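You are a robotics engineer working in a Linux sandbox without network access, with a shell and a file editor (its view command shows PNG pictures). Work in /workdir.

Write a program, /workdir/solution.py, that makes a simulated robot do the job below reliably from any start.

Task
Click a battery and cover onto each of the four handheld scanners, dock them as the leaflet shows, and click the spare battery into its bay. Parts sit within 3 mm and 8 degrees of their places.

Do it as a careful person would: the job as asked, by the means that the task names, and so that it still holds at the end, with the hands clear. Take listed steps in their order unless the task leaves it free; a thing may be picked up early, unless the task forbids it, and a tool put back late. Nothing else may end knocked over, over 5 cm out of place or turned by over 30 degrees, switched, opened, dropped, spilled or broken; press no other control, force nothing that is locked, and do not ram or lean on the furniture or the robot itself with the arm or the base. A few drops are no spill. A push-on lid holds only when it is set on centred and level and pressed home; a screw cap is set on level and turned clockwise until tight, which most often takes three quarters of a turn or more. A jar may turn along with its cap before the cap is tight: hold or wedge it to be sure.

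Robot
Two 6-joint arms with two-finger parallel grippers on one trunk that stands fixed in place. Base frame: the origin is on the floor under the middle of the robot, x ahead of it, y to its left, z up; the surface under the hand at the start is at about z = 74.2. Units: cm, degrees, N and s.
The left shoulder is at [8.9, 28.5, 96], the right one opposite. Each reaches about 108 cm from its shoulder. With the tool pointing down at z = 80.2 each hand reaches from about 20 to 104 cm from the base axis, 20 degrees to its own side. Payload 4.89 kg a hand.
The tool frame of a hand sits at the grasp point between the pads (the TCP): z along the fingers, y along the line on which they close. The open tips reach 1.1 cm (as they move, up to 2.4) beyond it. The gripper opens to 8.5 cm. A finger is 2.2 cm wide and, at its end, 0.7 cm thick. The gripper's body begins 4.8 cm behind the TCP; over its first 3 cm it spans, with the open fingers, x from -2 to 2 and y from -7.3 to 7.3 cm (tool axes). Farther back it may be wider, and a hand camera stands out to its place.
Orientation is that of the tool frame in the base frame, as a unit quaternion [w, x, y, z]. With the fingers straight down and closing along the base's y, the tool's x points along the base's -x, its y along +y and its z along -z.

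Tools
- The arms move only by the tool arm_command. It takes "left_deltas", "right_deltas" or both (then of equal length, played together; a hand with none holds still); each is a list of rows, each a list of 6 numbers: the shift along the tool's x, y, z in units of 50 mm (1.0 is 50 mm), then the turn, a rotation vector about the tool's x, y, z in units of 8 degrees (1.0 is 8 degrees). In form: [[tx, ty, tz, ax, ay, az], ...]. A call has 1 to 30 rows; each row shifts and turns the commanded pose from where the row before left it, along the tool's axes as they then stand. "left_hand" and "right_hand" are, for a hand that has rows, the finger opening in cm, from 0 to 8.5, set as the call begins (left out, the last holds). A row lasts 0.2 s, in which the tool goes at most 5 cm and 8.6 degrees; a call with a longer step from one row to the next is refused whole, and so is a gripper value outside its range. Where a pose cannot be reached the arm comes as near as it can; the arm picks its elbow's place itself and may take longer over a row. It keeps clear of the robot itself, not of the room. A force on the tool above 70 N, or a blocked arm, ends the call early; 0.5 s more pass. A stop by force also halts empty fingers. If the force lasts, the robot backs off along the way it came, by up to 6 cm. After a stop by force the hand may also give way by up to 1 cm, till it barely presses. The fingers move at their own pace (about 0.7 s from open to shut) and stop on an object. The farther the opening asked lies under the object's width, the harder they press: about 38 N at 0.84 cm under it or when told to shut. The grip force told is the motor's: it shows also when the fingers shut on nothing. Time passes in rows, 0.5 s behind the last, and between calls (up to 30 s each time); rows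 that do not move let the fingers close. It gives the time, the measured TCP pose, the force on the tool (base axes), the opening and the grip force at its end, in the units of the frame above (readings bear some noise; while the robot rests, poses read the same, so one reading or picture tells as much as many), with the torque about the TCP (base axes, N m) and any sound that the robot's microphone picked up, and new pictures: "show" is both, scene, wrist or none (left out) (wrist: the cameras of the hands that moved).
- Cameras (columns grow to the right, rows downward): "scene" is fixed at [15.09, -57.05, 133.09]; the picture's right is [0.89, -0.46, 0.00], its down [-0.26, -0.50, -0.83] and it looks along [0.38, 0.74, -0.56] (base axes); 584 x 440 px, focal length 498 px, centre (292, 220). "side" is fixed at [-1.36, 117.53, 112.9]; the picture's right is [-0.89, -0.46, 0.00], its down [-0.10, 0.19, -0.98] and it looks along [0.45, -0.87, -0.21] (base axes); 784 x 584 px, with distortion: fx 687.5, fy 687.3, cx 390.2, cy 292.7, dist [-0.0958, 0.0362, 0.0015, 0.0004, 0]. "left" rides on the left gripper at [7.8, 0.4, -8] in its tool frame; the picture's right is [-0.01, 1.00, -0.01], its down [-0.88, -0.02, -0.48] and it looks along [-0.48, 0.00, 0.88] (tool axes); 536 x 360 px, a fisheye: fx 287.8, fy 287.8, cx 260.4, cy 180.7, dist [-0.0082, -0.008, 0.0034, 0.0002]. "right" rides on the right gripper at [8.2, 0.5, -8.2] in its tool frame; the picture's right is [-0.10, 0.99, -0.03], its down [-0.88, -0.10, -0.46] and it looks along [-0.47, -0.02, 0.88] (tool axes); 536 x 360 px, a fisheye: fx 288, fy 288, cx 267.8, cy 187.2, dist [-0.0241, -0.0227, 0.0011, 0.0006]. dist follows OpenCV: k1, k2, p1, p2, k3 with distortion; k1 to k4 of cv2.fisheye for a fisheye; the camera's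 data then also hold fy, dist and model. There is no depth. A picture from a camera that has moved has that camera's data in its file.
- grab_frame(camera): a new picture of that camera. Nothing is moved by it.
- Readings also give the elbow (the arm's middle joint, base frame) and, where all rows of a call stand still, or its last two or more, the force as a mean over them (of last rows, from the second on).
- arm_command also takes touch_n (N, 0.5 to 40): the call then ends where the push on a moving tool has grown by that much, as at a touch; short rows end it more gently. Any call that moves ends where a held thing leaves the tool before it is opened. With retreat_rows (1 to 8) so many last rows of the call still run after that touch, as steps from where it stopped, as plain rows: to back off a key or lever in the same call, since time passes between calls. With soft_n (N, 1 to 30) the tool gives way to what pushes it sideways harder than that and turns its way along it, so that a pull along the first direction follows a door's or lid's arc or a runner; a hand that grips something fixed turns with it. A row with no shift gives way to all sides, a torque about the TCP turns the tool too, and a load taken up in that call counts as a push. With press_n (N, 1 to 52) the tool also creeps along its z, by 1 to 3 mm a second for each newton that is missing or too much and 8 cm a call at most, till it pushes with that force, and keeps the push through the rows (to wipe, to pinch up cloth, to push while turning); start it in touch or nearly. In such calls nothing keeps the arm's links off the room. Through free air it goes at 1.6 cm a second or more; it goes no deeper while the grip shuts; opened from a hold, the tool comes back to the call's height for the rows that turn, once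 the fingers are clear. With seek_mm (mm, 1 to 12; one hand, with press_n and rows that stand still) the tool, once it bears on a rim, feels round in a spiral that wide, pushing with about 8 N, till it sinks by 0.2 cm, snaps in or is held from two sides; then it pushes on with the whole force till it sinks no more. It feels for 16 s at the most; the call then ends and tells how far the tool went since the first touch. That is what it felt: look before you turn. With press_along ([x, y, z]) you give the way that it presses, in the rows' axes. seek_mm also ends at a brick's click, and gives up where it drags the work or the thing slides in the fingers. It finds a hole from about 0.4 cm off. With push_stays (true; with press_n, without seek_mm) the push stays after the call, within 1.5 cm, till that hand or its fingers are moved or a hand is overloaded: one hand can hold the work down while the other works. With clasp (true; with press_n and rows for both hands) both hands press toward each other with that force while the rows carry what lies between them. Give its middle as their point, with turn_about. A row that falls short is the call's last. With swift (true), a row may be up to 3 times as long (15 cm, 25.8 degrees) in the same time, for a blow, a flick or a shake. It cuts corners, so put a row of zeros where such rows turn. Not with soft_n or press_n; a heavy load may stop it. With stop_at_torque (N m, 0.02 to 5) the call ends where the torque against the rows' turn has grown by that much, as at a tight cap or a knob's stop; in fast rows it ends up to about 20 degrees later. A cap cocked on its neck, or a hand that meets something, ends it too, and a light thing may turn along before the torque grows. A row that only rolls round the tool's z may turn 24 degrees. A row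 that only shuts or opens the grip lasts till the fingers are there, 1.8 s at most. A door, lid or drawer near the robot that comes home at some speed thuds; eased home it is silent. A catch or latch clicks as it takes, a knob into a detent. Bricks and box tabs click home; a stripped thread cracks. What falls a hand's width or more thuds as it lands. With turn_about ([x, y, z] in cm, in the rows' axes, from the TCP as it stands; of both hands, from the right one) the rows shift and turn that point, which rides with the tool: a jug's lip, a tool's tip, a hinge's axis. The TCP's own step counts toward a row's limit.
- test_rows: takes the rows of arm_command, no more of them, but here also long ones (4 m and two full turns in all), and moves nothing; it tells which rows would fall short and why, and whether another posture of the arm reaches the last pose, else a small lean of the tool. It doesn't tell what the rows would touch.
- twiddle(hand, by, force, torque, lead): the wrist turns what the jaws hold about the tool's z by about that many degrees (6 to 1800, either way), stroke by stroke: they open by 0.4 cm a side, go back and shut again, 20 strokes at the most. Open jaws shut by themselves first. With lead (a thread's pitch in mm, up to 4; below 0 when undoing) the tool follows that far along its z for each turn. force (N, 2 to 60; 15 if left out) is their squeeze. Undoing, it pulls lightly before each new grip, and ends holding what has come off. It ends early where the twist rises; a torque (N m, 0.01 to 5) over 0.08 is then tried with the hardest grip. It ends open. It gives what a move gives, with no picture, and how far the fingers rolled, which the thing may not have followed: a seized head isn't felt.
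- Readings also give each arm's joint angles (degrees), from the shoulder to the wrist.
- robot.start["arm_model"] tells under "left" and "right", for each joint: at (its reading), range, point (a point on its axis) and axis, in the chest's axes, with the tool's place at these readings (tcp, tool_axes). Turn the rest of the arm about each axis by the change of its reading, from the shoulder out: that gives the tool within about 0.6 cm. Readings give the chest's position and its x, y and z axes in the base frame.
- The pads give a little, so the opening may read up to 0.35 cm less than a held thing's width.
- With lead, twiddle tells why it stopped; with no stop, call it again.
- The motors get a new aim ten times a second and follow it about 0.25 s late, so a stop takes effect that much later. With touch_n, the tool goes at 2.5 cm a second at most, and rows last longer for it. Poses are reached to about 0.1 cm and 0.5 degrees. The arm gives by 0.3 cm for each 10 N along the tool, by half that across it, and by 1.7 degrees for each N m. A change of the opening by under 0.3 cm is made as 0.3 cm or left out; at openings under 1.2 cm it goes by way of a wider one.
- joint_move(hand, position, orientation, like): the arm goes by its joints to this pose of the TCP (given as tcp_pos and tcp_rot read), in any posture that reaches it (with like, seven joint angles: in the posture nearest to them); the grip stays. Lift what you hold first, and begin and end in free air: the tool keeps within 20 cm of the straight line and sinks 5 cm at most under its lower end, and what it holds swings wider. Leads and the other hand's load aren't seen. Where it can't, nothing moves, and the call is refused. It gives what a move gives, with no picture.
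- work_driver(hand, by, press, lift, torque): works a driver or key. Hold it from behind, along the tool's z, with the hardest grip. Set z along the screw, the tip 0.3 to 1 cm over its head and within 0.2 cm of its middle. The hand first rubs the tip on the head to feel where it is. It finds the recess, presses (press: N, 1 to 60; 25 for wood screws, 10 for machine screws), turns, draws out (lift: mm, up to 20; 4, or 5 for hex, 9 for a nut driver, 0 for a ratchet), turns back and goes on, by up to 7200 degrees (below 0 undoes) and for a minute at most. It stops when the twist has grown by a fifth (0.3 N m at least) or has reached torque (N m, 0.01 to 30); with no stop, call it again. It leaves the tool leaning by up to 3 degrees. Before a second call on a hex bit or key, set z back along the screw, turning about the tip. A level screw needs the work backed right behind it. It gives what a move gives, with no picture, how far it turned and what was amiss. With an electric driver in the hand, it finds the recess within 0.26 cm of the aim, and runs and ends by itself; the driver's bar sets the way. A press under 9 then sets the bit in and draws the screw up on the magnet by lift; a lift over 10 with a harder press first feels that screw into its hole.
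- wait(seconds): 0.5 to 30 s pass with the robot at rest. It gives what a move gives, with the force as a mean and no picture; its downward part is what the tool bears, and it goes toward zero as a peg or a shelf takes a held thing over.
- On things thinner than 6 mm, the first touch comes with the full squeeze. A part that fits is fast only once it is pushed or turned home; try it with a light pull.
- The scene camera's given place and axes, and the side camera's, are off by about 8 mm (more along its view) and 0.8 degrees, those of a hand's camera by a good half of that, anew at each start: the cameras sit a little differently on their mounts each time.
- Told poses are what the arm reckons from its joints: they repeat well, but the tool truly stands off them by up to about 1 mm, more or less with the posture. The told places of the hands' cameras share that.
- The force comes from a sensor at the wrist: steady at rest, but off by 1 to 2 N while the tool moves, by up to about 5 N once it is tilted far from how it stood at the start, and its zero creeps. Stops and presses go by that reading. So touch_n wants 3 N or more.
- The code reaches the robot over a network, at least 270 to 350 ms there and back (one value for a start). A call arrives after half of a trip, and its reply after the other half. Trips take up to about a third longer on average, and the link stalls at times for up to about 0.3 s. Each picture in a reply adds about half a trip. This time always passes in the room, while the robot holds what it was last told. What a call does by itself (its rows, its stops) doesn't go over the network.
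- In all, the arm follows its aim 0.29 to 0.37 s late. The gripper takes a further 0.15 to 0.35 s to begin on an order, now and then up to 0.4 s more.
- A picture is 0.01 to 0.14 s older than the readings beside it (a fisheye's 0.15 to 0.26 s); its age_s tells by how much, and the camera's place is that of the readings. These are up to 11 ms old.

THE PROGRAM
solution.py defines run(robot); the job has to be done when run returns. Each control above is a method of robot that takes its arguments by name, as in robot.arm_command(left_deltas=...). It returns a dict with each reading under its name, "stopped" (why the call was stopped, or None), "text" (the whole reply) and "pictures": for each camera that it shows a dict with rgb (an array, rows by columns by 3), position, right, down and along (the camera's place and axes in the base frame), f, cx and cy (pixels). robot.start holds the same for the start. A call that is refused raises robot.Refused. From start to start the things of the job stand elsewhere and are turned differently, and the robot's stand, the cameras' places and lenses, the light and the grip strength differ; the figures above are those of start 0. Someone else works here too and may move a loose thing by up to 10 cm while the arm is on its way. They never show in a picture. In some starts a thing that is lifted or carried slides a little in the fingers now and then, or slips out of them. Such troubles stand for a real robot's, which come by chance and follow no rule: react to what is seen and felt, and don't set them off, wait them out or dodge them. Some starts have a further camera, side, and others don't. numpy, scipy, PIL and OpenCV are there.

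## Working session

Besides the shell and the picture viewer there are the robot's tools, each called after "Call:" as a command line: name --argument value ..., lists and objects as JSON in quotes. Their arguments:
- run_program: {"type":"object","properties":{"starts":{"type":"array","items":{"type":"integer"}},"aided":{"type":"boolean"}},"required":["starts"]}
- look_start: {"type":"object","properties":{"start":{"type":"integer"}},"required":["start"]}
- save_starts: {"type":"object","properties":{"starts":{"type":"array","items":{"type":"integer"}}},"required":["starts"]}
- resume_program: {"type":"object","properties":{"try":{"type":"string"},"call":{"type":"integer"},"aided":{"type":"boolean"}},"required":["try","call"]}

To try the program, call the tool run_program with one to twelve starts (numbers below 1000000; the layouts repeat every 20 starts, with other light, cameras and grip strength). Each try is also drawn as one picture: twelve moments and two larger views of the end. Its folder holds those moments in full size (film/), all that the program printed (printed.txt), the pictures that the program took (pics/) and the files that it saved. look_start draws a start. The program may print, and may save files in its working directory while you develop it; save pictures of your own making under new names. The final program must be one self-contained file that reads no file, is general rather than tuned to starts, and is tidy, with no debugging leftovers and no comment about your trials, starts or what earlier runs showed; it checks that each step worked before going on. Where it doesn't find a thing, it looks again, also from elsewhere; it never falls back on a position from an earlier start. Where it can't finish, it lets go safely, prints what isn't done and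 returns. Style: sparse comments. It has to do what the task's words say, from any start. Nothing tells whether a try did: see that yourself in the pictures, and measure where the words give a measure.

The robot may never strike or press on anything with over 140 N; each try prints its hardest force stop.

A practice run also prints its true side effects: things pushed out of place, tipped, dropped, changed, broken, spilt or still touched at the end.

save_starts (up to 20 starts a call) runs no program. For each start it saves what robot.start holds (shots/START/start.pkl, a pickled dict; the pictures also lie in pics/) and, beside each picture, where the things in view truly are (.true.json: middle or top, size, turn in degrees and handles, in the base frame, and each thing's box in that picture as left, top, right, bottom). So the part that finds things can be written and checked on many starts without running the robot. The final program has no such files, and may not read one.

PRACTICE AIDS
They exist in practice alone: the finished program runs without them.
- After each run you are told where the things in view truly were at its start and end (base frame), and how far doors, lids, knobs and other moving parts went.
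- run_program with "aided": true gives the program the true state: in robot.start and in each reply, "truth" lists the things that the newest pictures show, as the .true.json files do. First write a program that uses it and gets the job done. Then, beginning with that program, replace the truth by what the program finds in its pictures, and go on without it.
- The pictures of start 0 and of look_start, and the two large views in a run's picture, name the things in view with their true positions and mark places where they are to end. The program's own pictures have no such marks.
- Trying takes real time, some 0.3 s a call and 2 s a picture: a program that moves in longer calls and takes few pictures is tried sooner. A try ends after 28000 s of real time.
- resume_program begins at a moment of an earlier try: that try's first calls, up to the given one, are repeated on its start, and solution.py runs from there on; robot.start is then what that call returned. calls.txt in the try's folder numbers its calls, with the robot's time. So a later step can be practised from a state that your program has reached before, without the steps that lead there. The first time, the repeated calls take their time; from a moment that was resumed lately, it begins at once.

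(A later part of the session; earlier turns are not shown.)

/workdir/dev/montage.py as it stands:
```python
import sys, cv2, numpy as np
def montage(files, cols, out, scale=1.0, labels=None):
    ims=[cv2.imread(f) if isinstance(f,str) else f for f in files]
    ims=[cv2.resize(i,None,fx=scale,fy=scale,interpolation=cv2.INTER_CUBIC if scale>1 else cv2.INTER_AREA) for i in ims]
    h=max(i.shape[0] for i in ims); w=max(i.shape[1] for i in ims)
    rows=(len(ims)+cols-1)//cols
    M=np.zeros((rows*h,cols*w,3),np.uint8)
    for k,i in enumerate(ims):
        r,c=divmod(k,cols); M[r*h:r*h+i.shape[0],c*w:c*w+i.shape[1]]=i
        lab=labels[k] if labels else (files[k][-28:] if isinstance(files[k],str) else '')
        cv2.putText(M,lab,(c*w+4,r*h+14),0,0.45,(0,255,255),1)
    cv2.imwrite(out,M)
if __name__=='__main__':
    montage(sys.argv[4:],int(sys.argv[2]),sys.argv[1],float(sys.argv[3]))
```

View /workdir/tmp/m1.png

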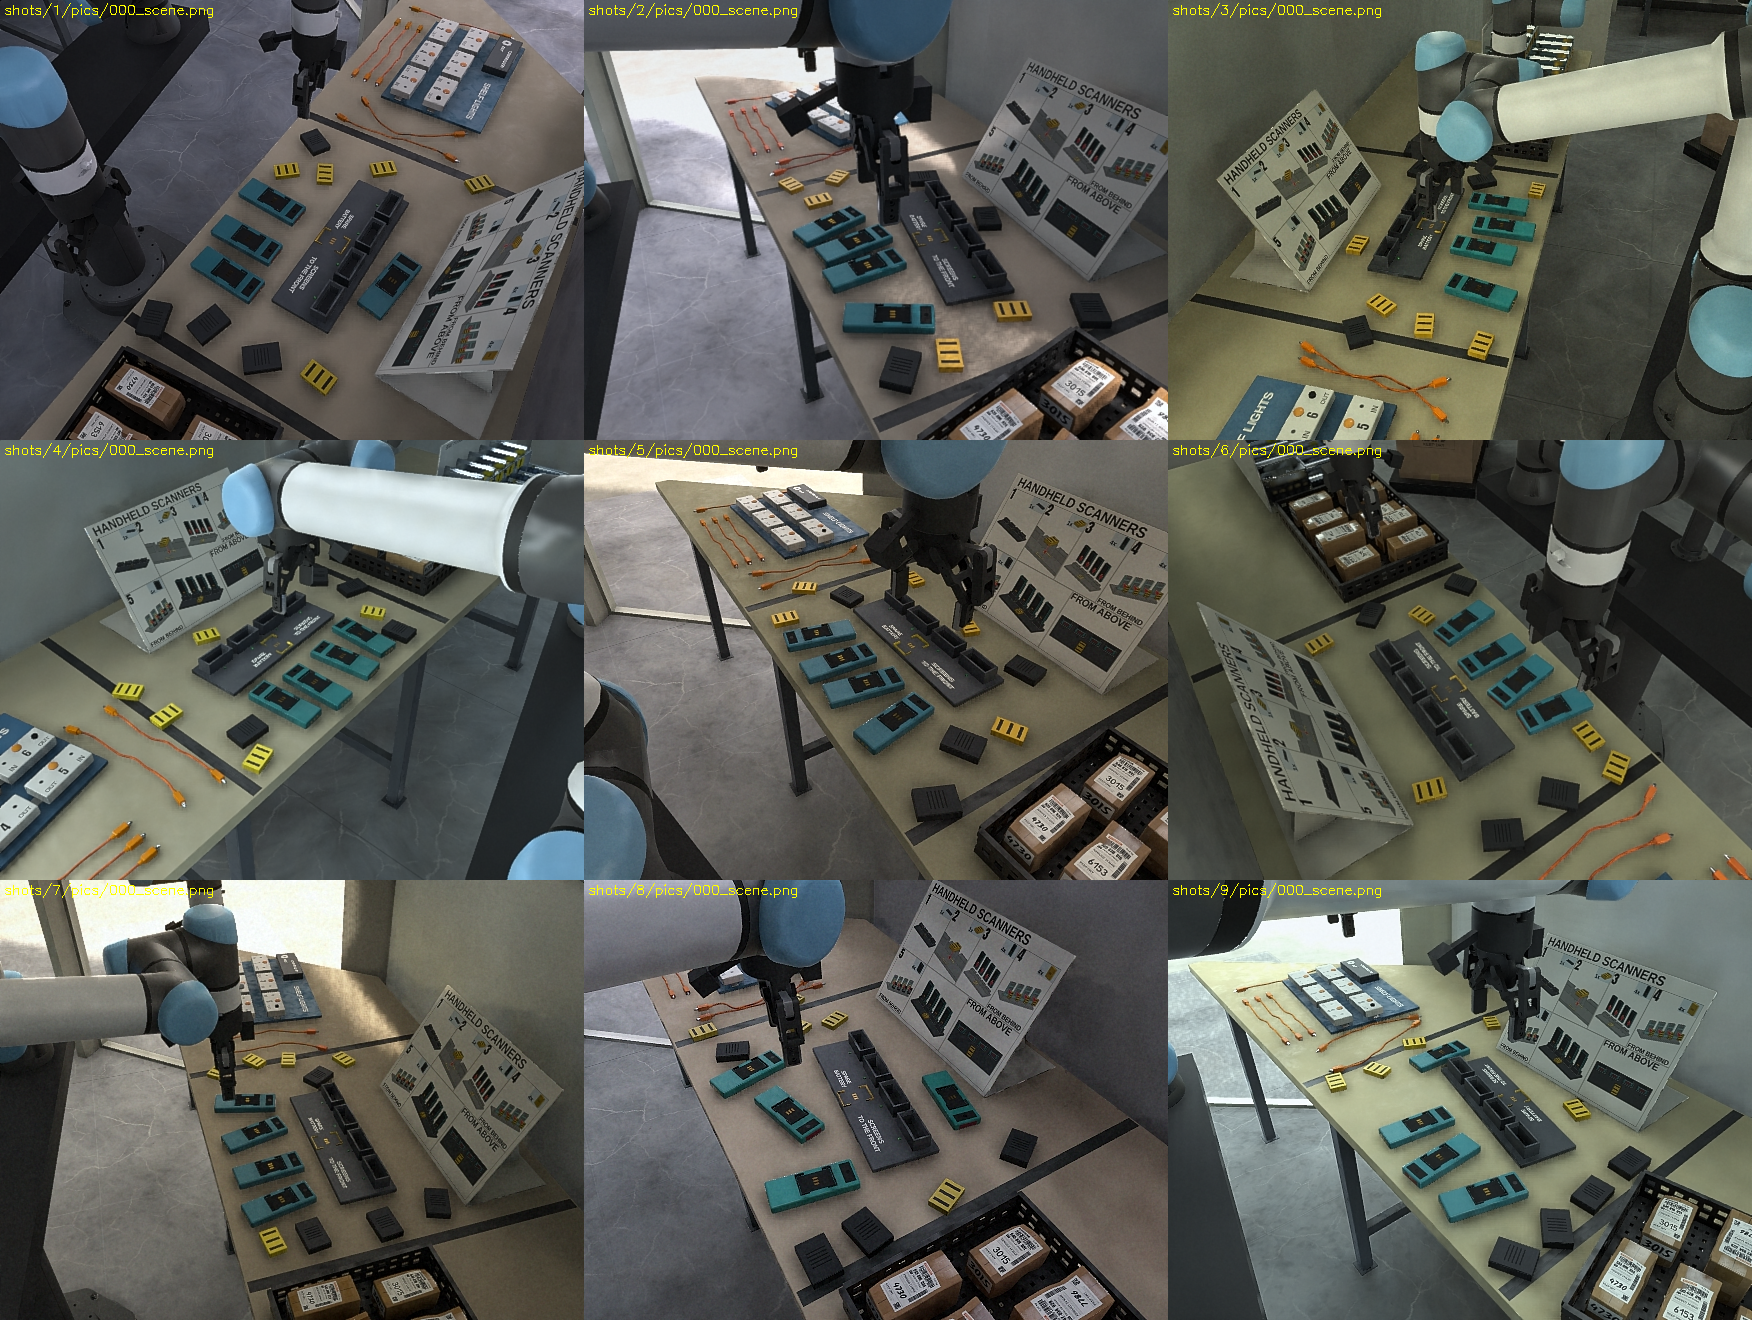

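View /workdir/tmp/m2.png

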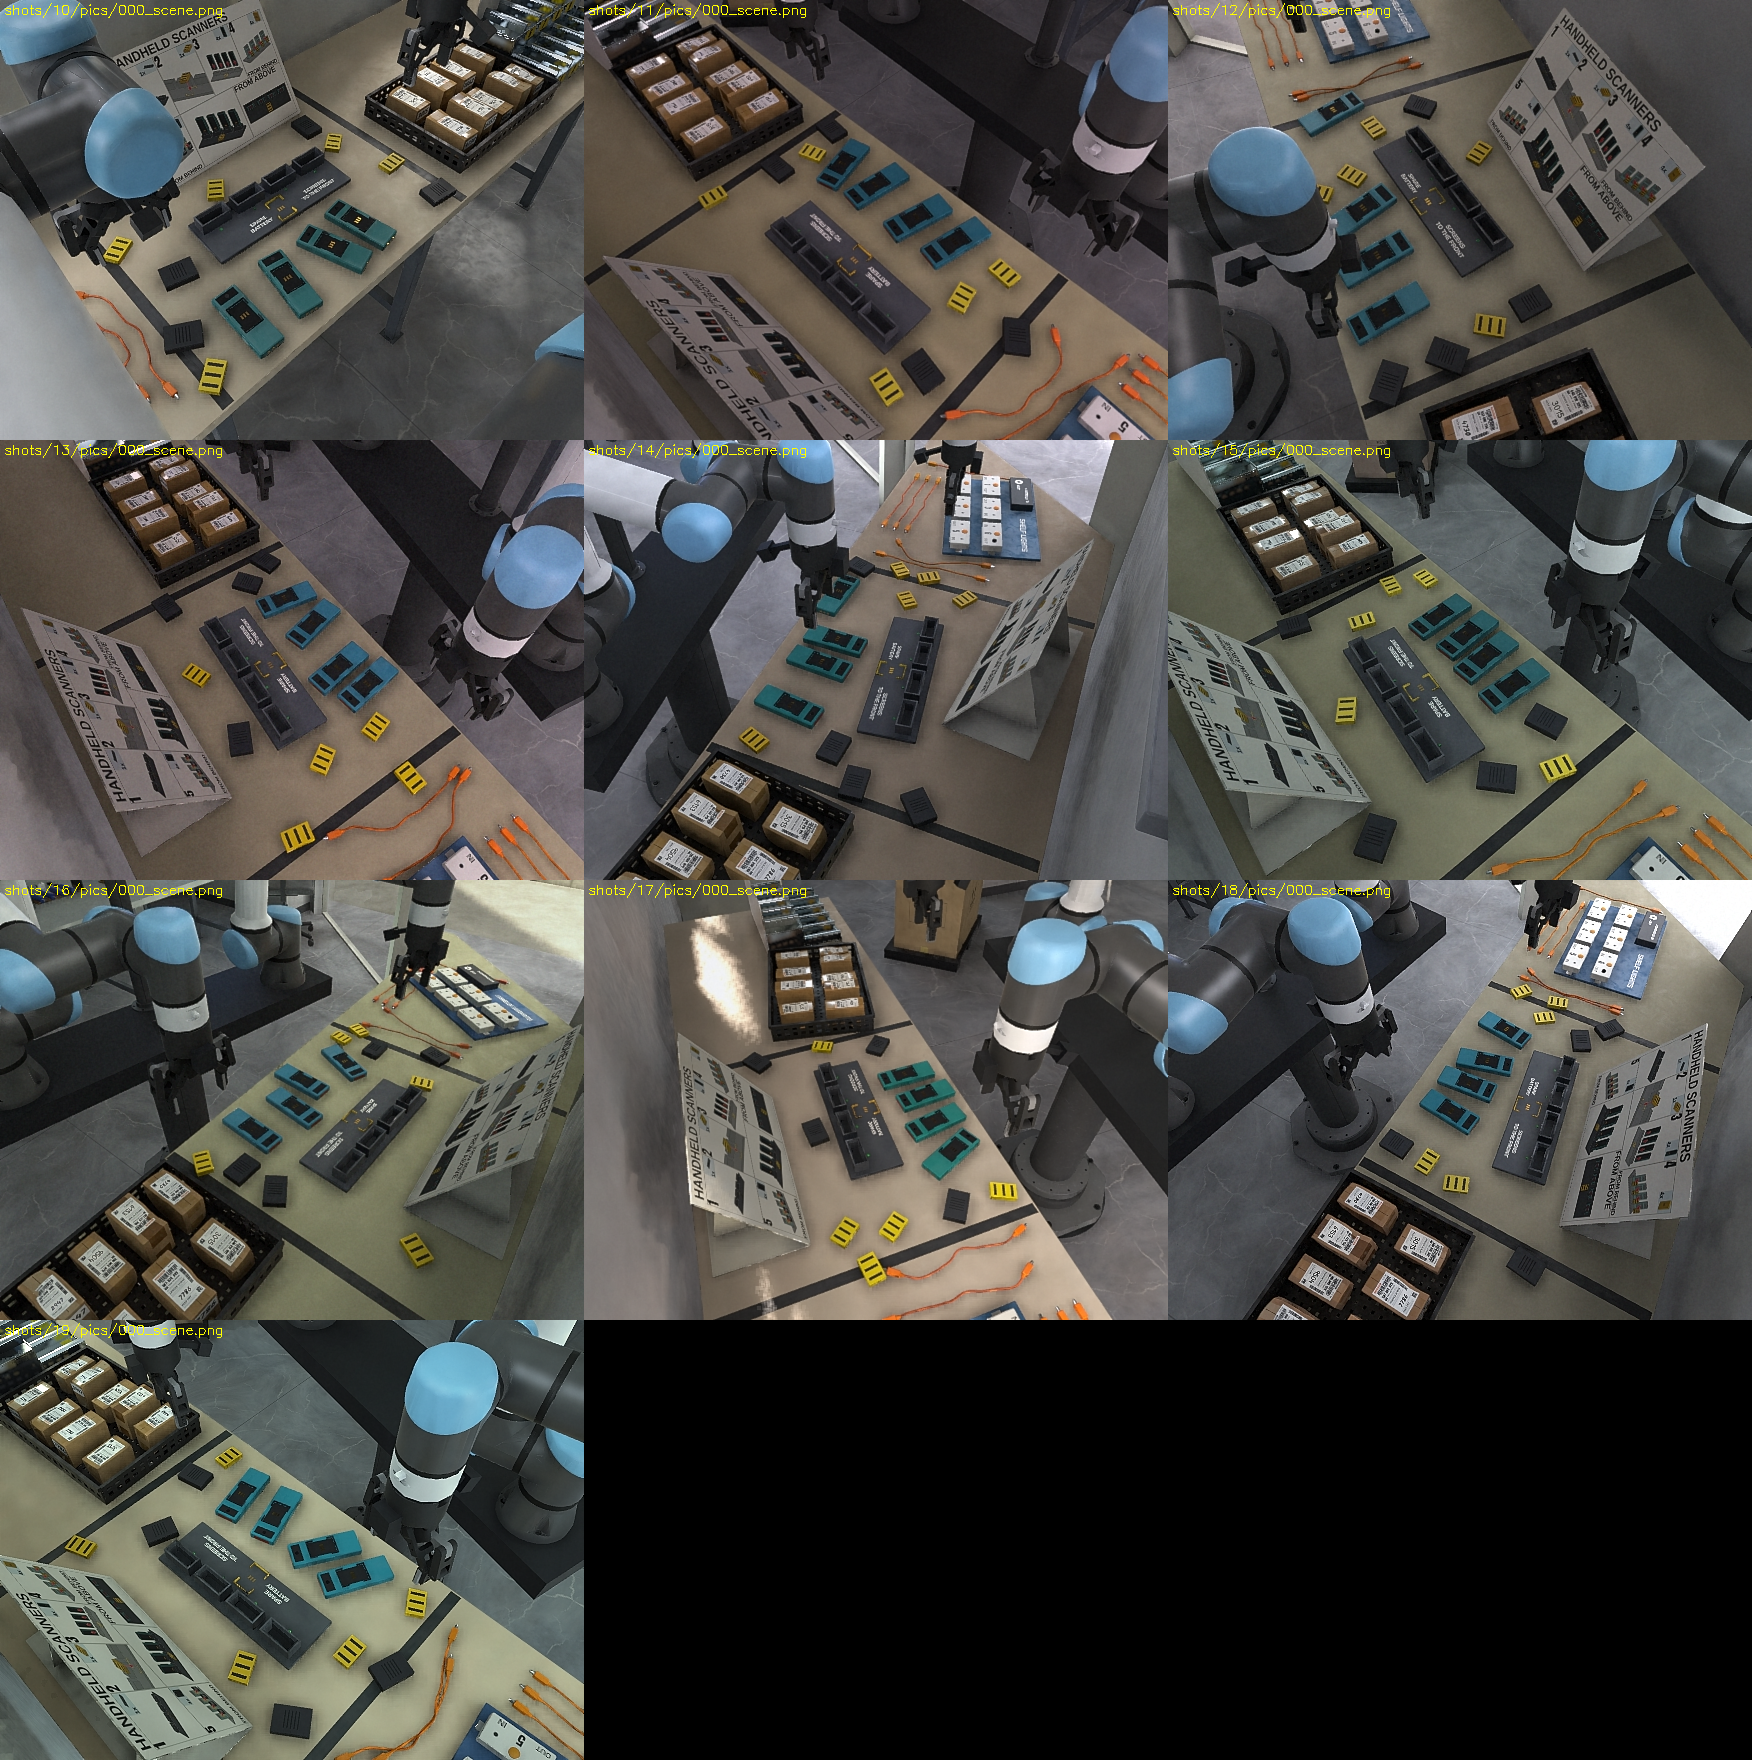

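```bash
cd /workdir; cat > dev/base.py <<'E'
import numpy as np, cv2, pickle, json
from scipy.spatial.transform import Rotation as Rot
def quatR(q): return Rot.from_quat([q[1],q[2],q[3],q[0]]).as_matrix()
def Rq(R):
    x,y,z,w=Rot.from_matrix(R).as_quat(); return [w,x,y,z]
def Rz(a): return Rot.from_euler('z',a,degrees=True).as_matrix()
def Ry(a): return Rot.from_euler('y',a,degrees=True).as_matrix()
def Rx(a): return Rot.from_euler('x',a,degrees=True).as_matrix()
DOWN=np.diag([-1.,1,-1])
def down(yaw=0,pitch=0): return Rz(yaw)@DOWN@Ry(pitch)
class Bot:
    def __init__(s,robot):
        s.r=robot; s.last=robot.start; s.n=0; s.log=[]
    def pose(s,h): return np.array(s.last[h+'_tcp_pos'],float),quatR(s.last[h+'_tcp_rot'])
    def call(s,name,**k):
        o=getattr(s.r,name)(**k)
        if 'left_tcp_pos' in o: s.last=o
        return o
    def rows(s,p0,R0,p,R,step=4.5,ang=8):
        rv=Rot.from_matrix(R0.T@R).as_rotvec(); n=max(1,int(np.ceil(max(np.linalg.norm(p-p0)/step,np.degrees(np.linalg.norm(rv))/ang))))
        out=[]
        for i in range(n):
            Ri=R0@Rot.from_rotvec(rv*i/n).as_matrix()
            out.append([float(v) for v in np.r_[Ri.T@(p-p0)/n/5,np.degrees(rv)/n/8]])
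        return out
    def move(s,h,p,R=None,op=None,step=4.5,**k):
        p0,R0=s.pose(h); R=R0 if R is None else R
        rows=s.rows(p0,R0,np.array(p,float),R,step)
        while rows:
            a={h+'_deltas':rows[:30]}; rows=rows[30:]
            if op is not None: a[h+'_hand']=op
            o=s.call('arm_command',**a,**k)
            if o['stopped']: print('stopped',o['stopped']); break
        return o
    def shot(s,h,name):
        o=s.r.grab_frame(camera=h); pic=o['pictures'][h]
        cv2.imwrite(name+'.png',pic['rgb'][...,::-1])
        d=dict(pic); d['tcp']=s.pose(h) if h in('left','right') else None
        d['truth']=o.get('truth')
        pickle.dump(d,open(name+'.pkl','wb'))
        return o
E
cat > dev/ex1.py <<'E'
def run(robot):
    b=Bot(robot)
    print(robot.start.keys())
    o=b.move('left',[50,50,106]); print(o['text'])
    o=b.move('right',[66,2,104],down(0,-35)); print(o['text'])
    o=b.shot('right','leaf1'); print(o.keys(), o['text'])
    b.move('right',[72,3,101],down(0,-25)); b.shot('right','leaf2')
    b.move('right',[72,13,101],down(0,-25)); b.shot('right','leaf3')
    b.move('right',[60,8,100],down(0,0))
    b.move('right',[66,8.7,87],down(0,0)); b.shot('right','dock1')
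    b.move('right',[64,8.7,81],down(0,0)); b.shot('right','dock2')
    b.move('right',[66,0,88],down(0,20)); b.shot('right','dock3')
    b.move('right',[48.2,-11.1,86],down(11,0)); b.shot('right','scan1')
    b.move('right',[49,-11.1,80],down(11,0)); b.shot('right','scan2')
    b.move('right',[49,-11.1,81],down(-79,0)); b.shot('right','scan3')
    b.move('right',[55.3,-22.2,81],down(0,0)); b.shot('right','bat1')
    b.move('right',[55.3,-22.2,78],down(20,0)); b.shot('right','bat2')
    b.move('right',[64.5,-18.2,79],down(28,0)); b.shot('right','cov1')
    b.move('right',[64.5,-18.2,79],down(-62,0)); b.shot('right','cov2')
    o=b.move('right',[60,-18.2,95],down(0,0))
    print(o['text'])
E
cat dev/base.py dev/ex1.py > solution.py
```

```text
(no output)
```

Call:
run_program --starts '[0]' --aided true

```text
start 0: the program ran to its end; ended at 40 s after 29 calls; force stops 0; side effects: none; picture: runs/002_start0/film.png
truly, at the start (base frame, cm): charging dock middle [65.8, 8.7, 76.3], turned -88.0 degrees; handheld scanner middle [38.2, 33.9, 75.3], turned -3.0 degrees; handheld scanner middle [43.9, 12.9, 75.3], turned -58.0 degrees; handheld scanner middle [45.5, 1.6, 75.3], turned -84.0 degrees; handheld scanner middle [48.2, -11.1, 75.3], turned -79.0 degrees; scanner battery middle [67.8, 39.5, 74.8], turned 29.0 degrees; scanner battery middle [47.3, 38.6, 74.8], turned -11.0 degrees; scanner battery middle [55.3, -22.2, 74.8], turned 20.0 degrees; scanner battery middle [77.1, 3.8, 74.8], turned -161.0 degrees; scanner battery middle [45.3, 29.4, 74.8], turned 83.0 degrees; battery cover middle [46.1, -22.3, 75.0], turned -4.0 degrees; battery cover middle [58.3, 32.5, 75.0], turned 158.0 degrees; battery cover middle [64.5,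 -18.2, 75.0], turned 28.0 degrees; battery cover middle [58.7, 44.7, 75.0], turned 63.0 degrees; orange plug middle [61.8, 50.1, 74.8], turned -132.0 degrees; orange lead middle [49.4, 53.2, 74.5]
truly, at the end (base frame, cm): charging dock middle [65.8, 8.7, 76.3], turned -88.0 degrees; handheld scanner middle [38.2, 33.9, 75.3], turned -3.0 degrees; handheld scanner middle [43.9, 12.9, 75.3], turned -58.0 degrees; handheld scanner middle [45.5, 1.6, 75.3], turned -84.0 degrees; handheld scanner middle [48.2, -11.1, 75.3], turned -79.0 degrees; scanner battery middle [67.8, 39.5, 74.8], turned 29.0 degrees; scanner battery middle [47.3, 38.6, 74.8], turned -11.0 degrees; scanner battery middle [55.3, -22.2, 74.8], turned 20.0 degrees; scanner battery middle [77.1, 3.8, 74.8], turned -161.0 degrees; scanner battery middle [45.3, 29.4, 74.8], turned 83.0 degrees; battery cover middle [46.1, -22.3, 75.0], turned -4.0 degrees; battery cover middle [58.3, 32.5, 75.0], turned 158.0 degrees; battery cover middle [64.5, -18.2, 75.0], turned 28.0 degrees; battery cover middle [58.7, 44.7, 75.0], turned 63.0 degrees; small parcel middle [67.4, -33.3, 77.5], turned -73.0 degrees; small parcel middle [53.2, -35.6, 78.1], turned -74.0 degrees
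 'right_wrist_force', 'right_torque', 'right_opening', 'right_grip_force', 'right_joint angles', 'right_elbow', 'chest position', 'chest axes', 'truth', 'pictures', 'arm_model'])
clock: 1.7
left_tcp_pos: [49.97, 50.02, 106.02]
left_tcp_rot: [0.002, 0.0, 1.0, -0.001]
left_wrist_force: [0.4, 0.0, 0.1]
left_torque: [0.02, 0.07, 0.01]
left_opening: 8.51
left_grip_force: 0.1
left_joint angles: [-27.9, -7.9, 0.0, 109.5, 101.7, 89.8, -27.8]
left_elbow: [1.2, 38.68, 138.1]
right_tcp_pos: [62.83, -10.62, 104.88]
right_tcp_rot: [0.0, 0.0, 1.0, 0.0]
right_wrist_force: [0.3, 0.1, 0.0]
right_torque: [-0.04, 0.04, 0.01]
right_opening: 8.51
right_grip_force: 0.1
right_joint angles: [17.0, 20.5, 0.0, 79.3, 99.9, 90.0, 17.0]
right_elbow: [19.97, -36.98, 135.79]
left joints allow a turn about the tool's z of: [140.0, -200.0]
chest position: [-0.02, 0.0, 96.02]
chest axes: [[1.0, 0.0001, 0.0], [-0.0001, 1.0, 0.0], [0.0, 0.0, 1.0]]
clock: 3.7
left_tcp_pos: [50.01, 50.0, 106.01]
left_tcp_rot: [0.0, 0.0, 1.0, 0.0]
left_wrist_force: [1.0, 0.0, 0.3]
left_torque: [0.01, 0.15, 0.01]
left_opening: 8.51
left_grip_force: 0.1
left_joint angles: [-27.7, -7.7, 0.0, 109.4, 101.6, 90.0, -27.7]
left_elbow: [1.29, 38.72, 138.1]
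right_tcp_pos: [65.96, 1.95, 104.01]
right_tcp_rot: [0.301, 0.001, 0.954, -0.001]
right_wrist_force: [0.4, -0.1, 1.7]
right_torque: [0.0, 0.16, 0.03]
right_opening: 8.51
right_grip_force: 0.0
right_joint angles: [31.5, 24.8, 0.0, 89.0, 144.6, 107.6, 26.8]
right_elbow: [20.81, -32.12, 134.62]
right joints allow a turn about the tool's z of: [140.0, -200.0]
chest position: [-0.0, 0.01, 96.02]
chest axes: [[1.0, 0.0, -0.0001], [0.0, 1.0, -0.0001], [0.0001, 0.0001, 1.0]]
dict_keys(['stopped', 'text', 'taken', 'truth', 'pictures']) taken
clock: 39.6
left_tcp_pos: [50.04, 50.01, 105.99]
left_tcp_rot: [0.0, 0.0, 1.0, 0.0]
left_wrist_force: [-0.1, -0.1, 0.1]
left_torque: [0.02, -0.01, 0.0]
left_opening: 8.51
left_grip_force: 0.0
left_joint angles: [-27.7, -7.7, 0.0, 109.4, 101.7, 90.0, -27.7]
left_elbow: [1.29, 38.72, 138.12]
right_tcp_pos: [59.92, -18.18, 94.99]
right_tcp_rot: [0.002, -0.001, 1.0, -0.001]
right_wrist_force: [0.1, 0.1, 0.3]
right_torque: [-0.01, 0.02, 0.02]
right_opening: 8.51
right_grip_force: 0.1
right_joint angles: [10.7, 16.8, 0.0, 99.8, 116.7, 90.1, 10.7]
right_elbow: [17.91, -38.98, 136.71]
right joints allow a turn about the tool's z of: [160.0, -180.0]
chest position: [-0.01, 0.0, 96.02]
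chest axes: [[1.0, 0.0, 0.0], [0.0, 1.0, 0.0], [0.0, 0.0, 1.0]]
```

```bash
cd /workdir; ls runs/* runs/002_start0/*; cat runs/002_start0/calls.txt | head -40; cd runs/002_start0; python3 ../../dev/montage.py ../../tmp/m1.png 2 1.7 leaf1.png leaf2.png leaf3.png dock1.png dock2.png dock3.png;  python3 ../../dev/montage.py ../../tmp/m2.png 2 1.7 scan1.png scan2.png scan3.png bat1.png bat2.png cov1.png cov2.png
```

```text
runs/002_start0/bat1.pkl
runs/002_start0/bat1.png
runs/002_start0/bat2.pkl
runs/002_start0/bat2.png
runs/002_start0/calls.txt
runs/002_start0/cov1.pkl
runs/002_start0/cov1.png
runs/002_start0/cov2.pkl
runs/002_start0/cov2.png
runs/002_start0/dock1.pkl
runs/002_start0/dock1.png
runs/002_start0/dock2.pkl
runs/002_start0/dock2.png
runs/002_start0/dock3.pkl
runs/002_start0/dock3.png
runs/002_start0/film.png
runs/002_start0/leaf1.pkl
runs/002_start0/leaf1.png
runs/002_start0/leaf2.pkl
runs/002_start0/leaf2.png
runs/002_start0/leaf3.pkl
runs/002_start0/leaf3.png
runs/002_start0/printed.txt
runs/002_start0/scan1.pkl
runs/002_start0/scan1.png
runs/002_start0/scan2.pkl
runs/002_start0/scan2.png
runs/002_start0/scan3.pkl
runs/002_start0/scan3.png
runs/002_start0/solution.py

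runs/002_start0:
bat1.pkl
bat1.png
bat2.pkl
bat2.png
calls.txt
cov1.pkl
cov1.png
cov2.pkl
cov2.png
dock1.pkl
dock1.png
dock2.pkl
dock2.png
dock3.pkl
dock3.png
film
film.png
leaf1.pkl
leaf1.png
leaf2.pkl
leaf2.png
leaf3.pkl
leaf3.png
pics
printed.txt
scan1.pkl
scan1.png
scan2.pkl
scan2.png
scan3.pkl
scan3.png
solution.py

runs/002_start0/film:
00_0s.png
01_6s.png
02_6s.png
03_12s.png
04_19s.png
05_19s.png
06_25s.png
07_25s.png
08_30s.png
09_36s.png
10_36s.png
11_40s.png

runs/002_start0/pics:
000_left.json
000_left.png
000_right.json
000_right.png
000_scene.json
000_scene.png
000_side.json
000_side.png
003_right.json
003_right.png
006_right.json
006_right.png
008_right.json
008_right.png
012_right.json
012_right.png
014_right.json
014_right.png
016_right.json
016_right.png
019_right.json
019_right.png
021_right.json
021_right.png
024_right.json
024_right.png
026_right.json
026_right.png
029_right.json
029_right.png
031_right.json
031_right.png
034_right.json
034_right.png
1 1.7 s arm_command
2 3.7 s arm_command
3 4.0 s grab_frame
4 5.7 s arm_command
5 6.0 s grab_frame
6 7.8 s arm_command
7 8.2 s grab_frame
8 10.2 s arm_command
9 12.0 s arm_command
10 12.3 s grab_frame
11 13.9 s arm_command
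12 14.3 s grab_frame
13 16.1 s arm_command
14 16.4 s grab_frame
15 18.8 s arm_command
16 19.1 s grab_frame
17 20.7 s arm_command
18 21.1 s grab_frame
19 24.7 s arm_command
20 25.0 s grab_frame
21 28.2 s arm_command
22 28.6 s grab_frame
23 30.4 s arm_command
24 30.7 s grab_frame
25 32.5 s arm_command
26 32.9 s grab_frame
27 36.5 s arm_command
28 36.8 s grab_frame
29 39.6 s arm_command
```

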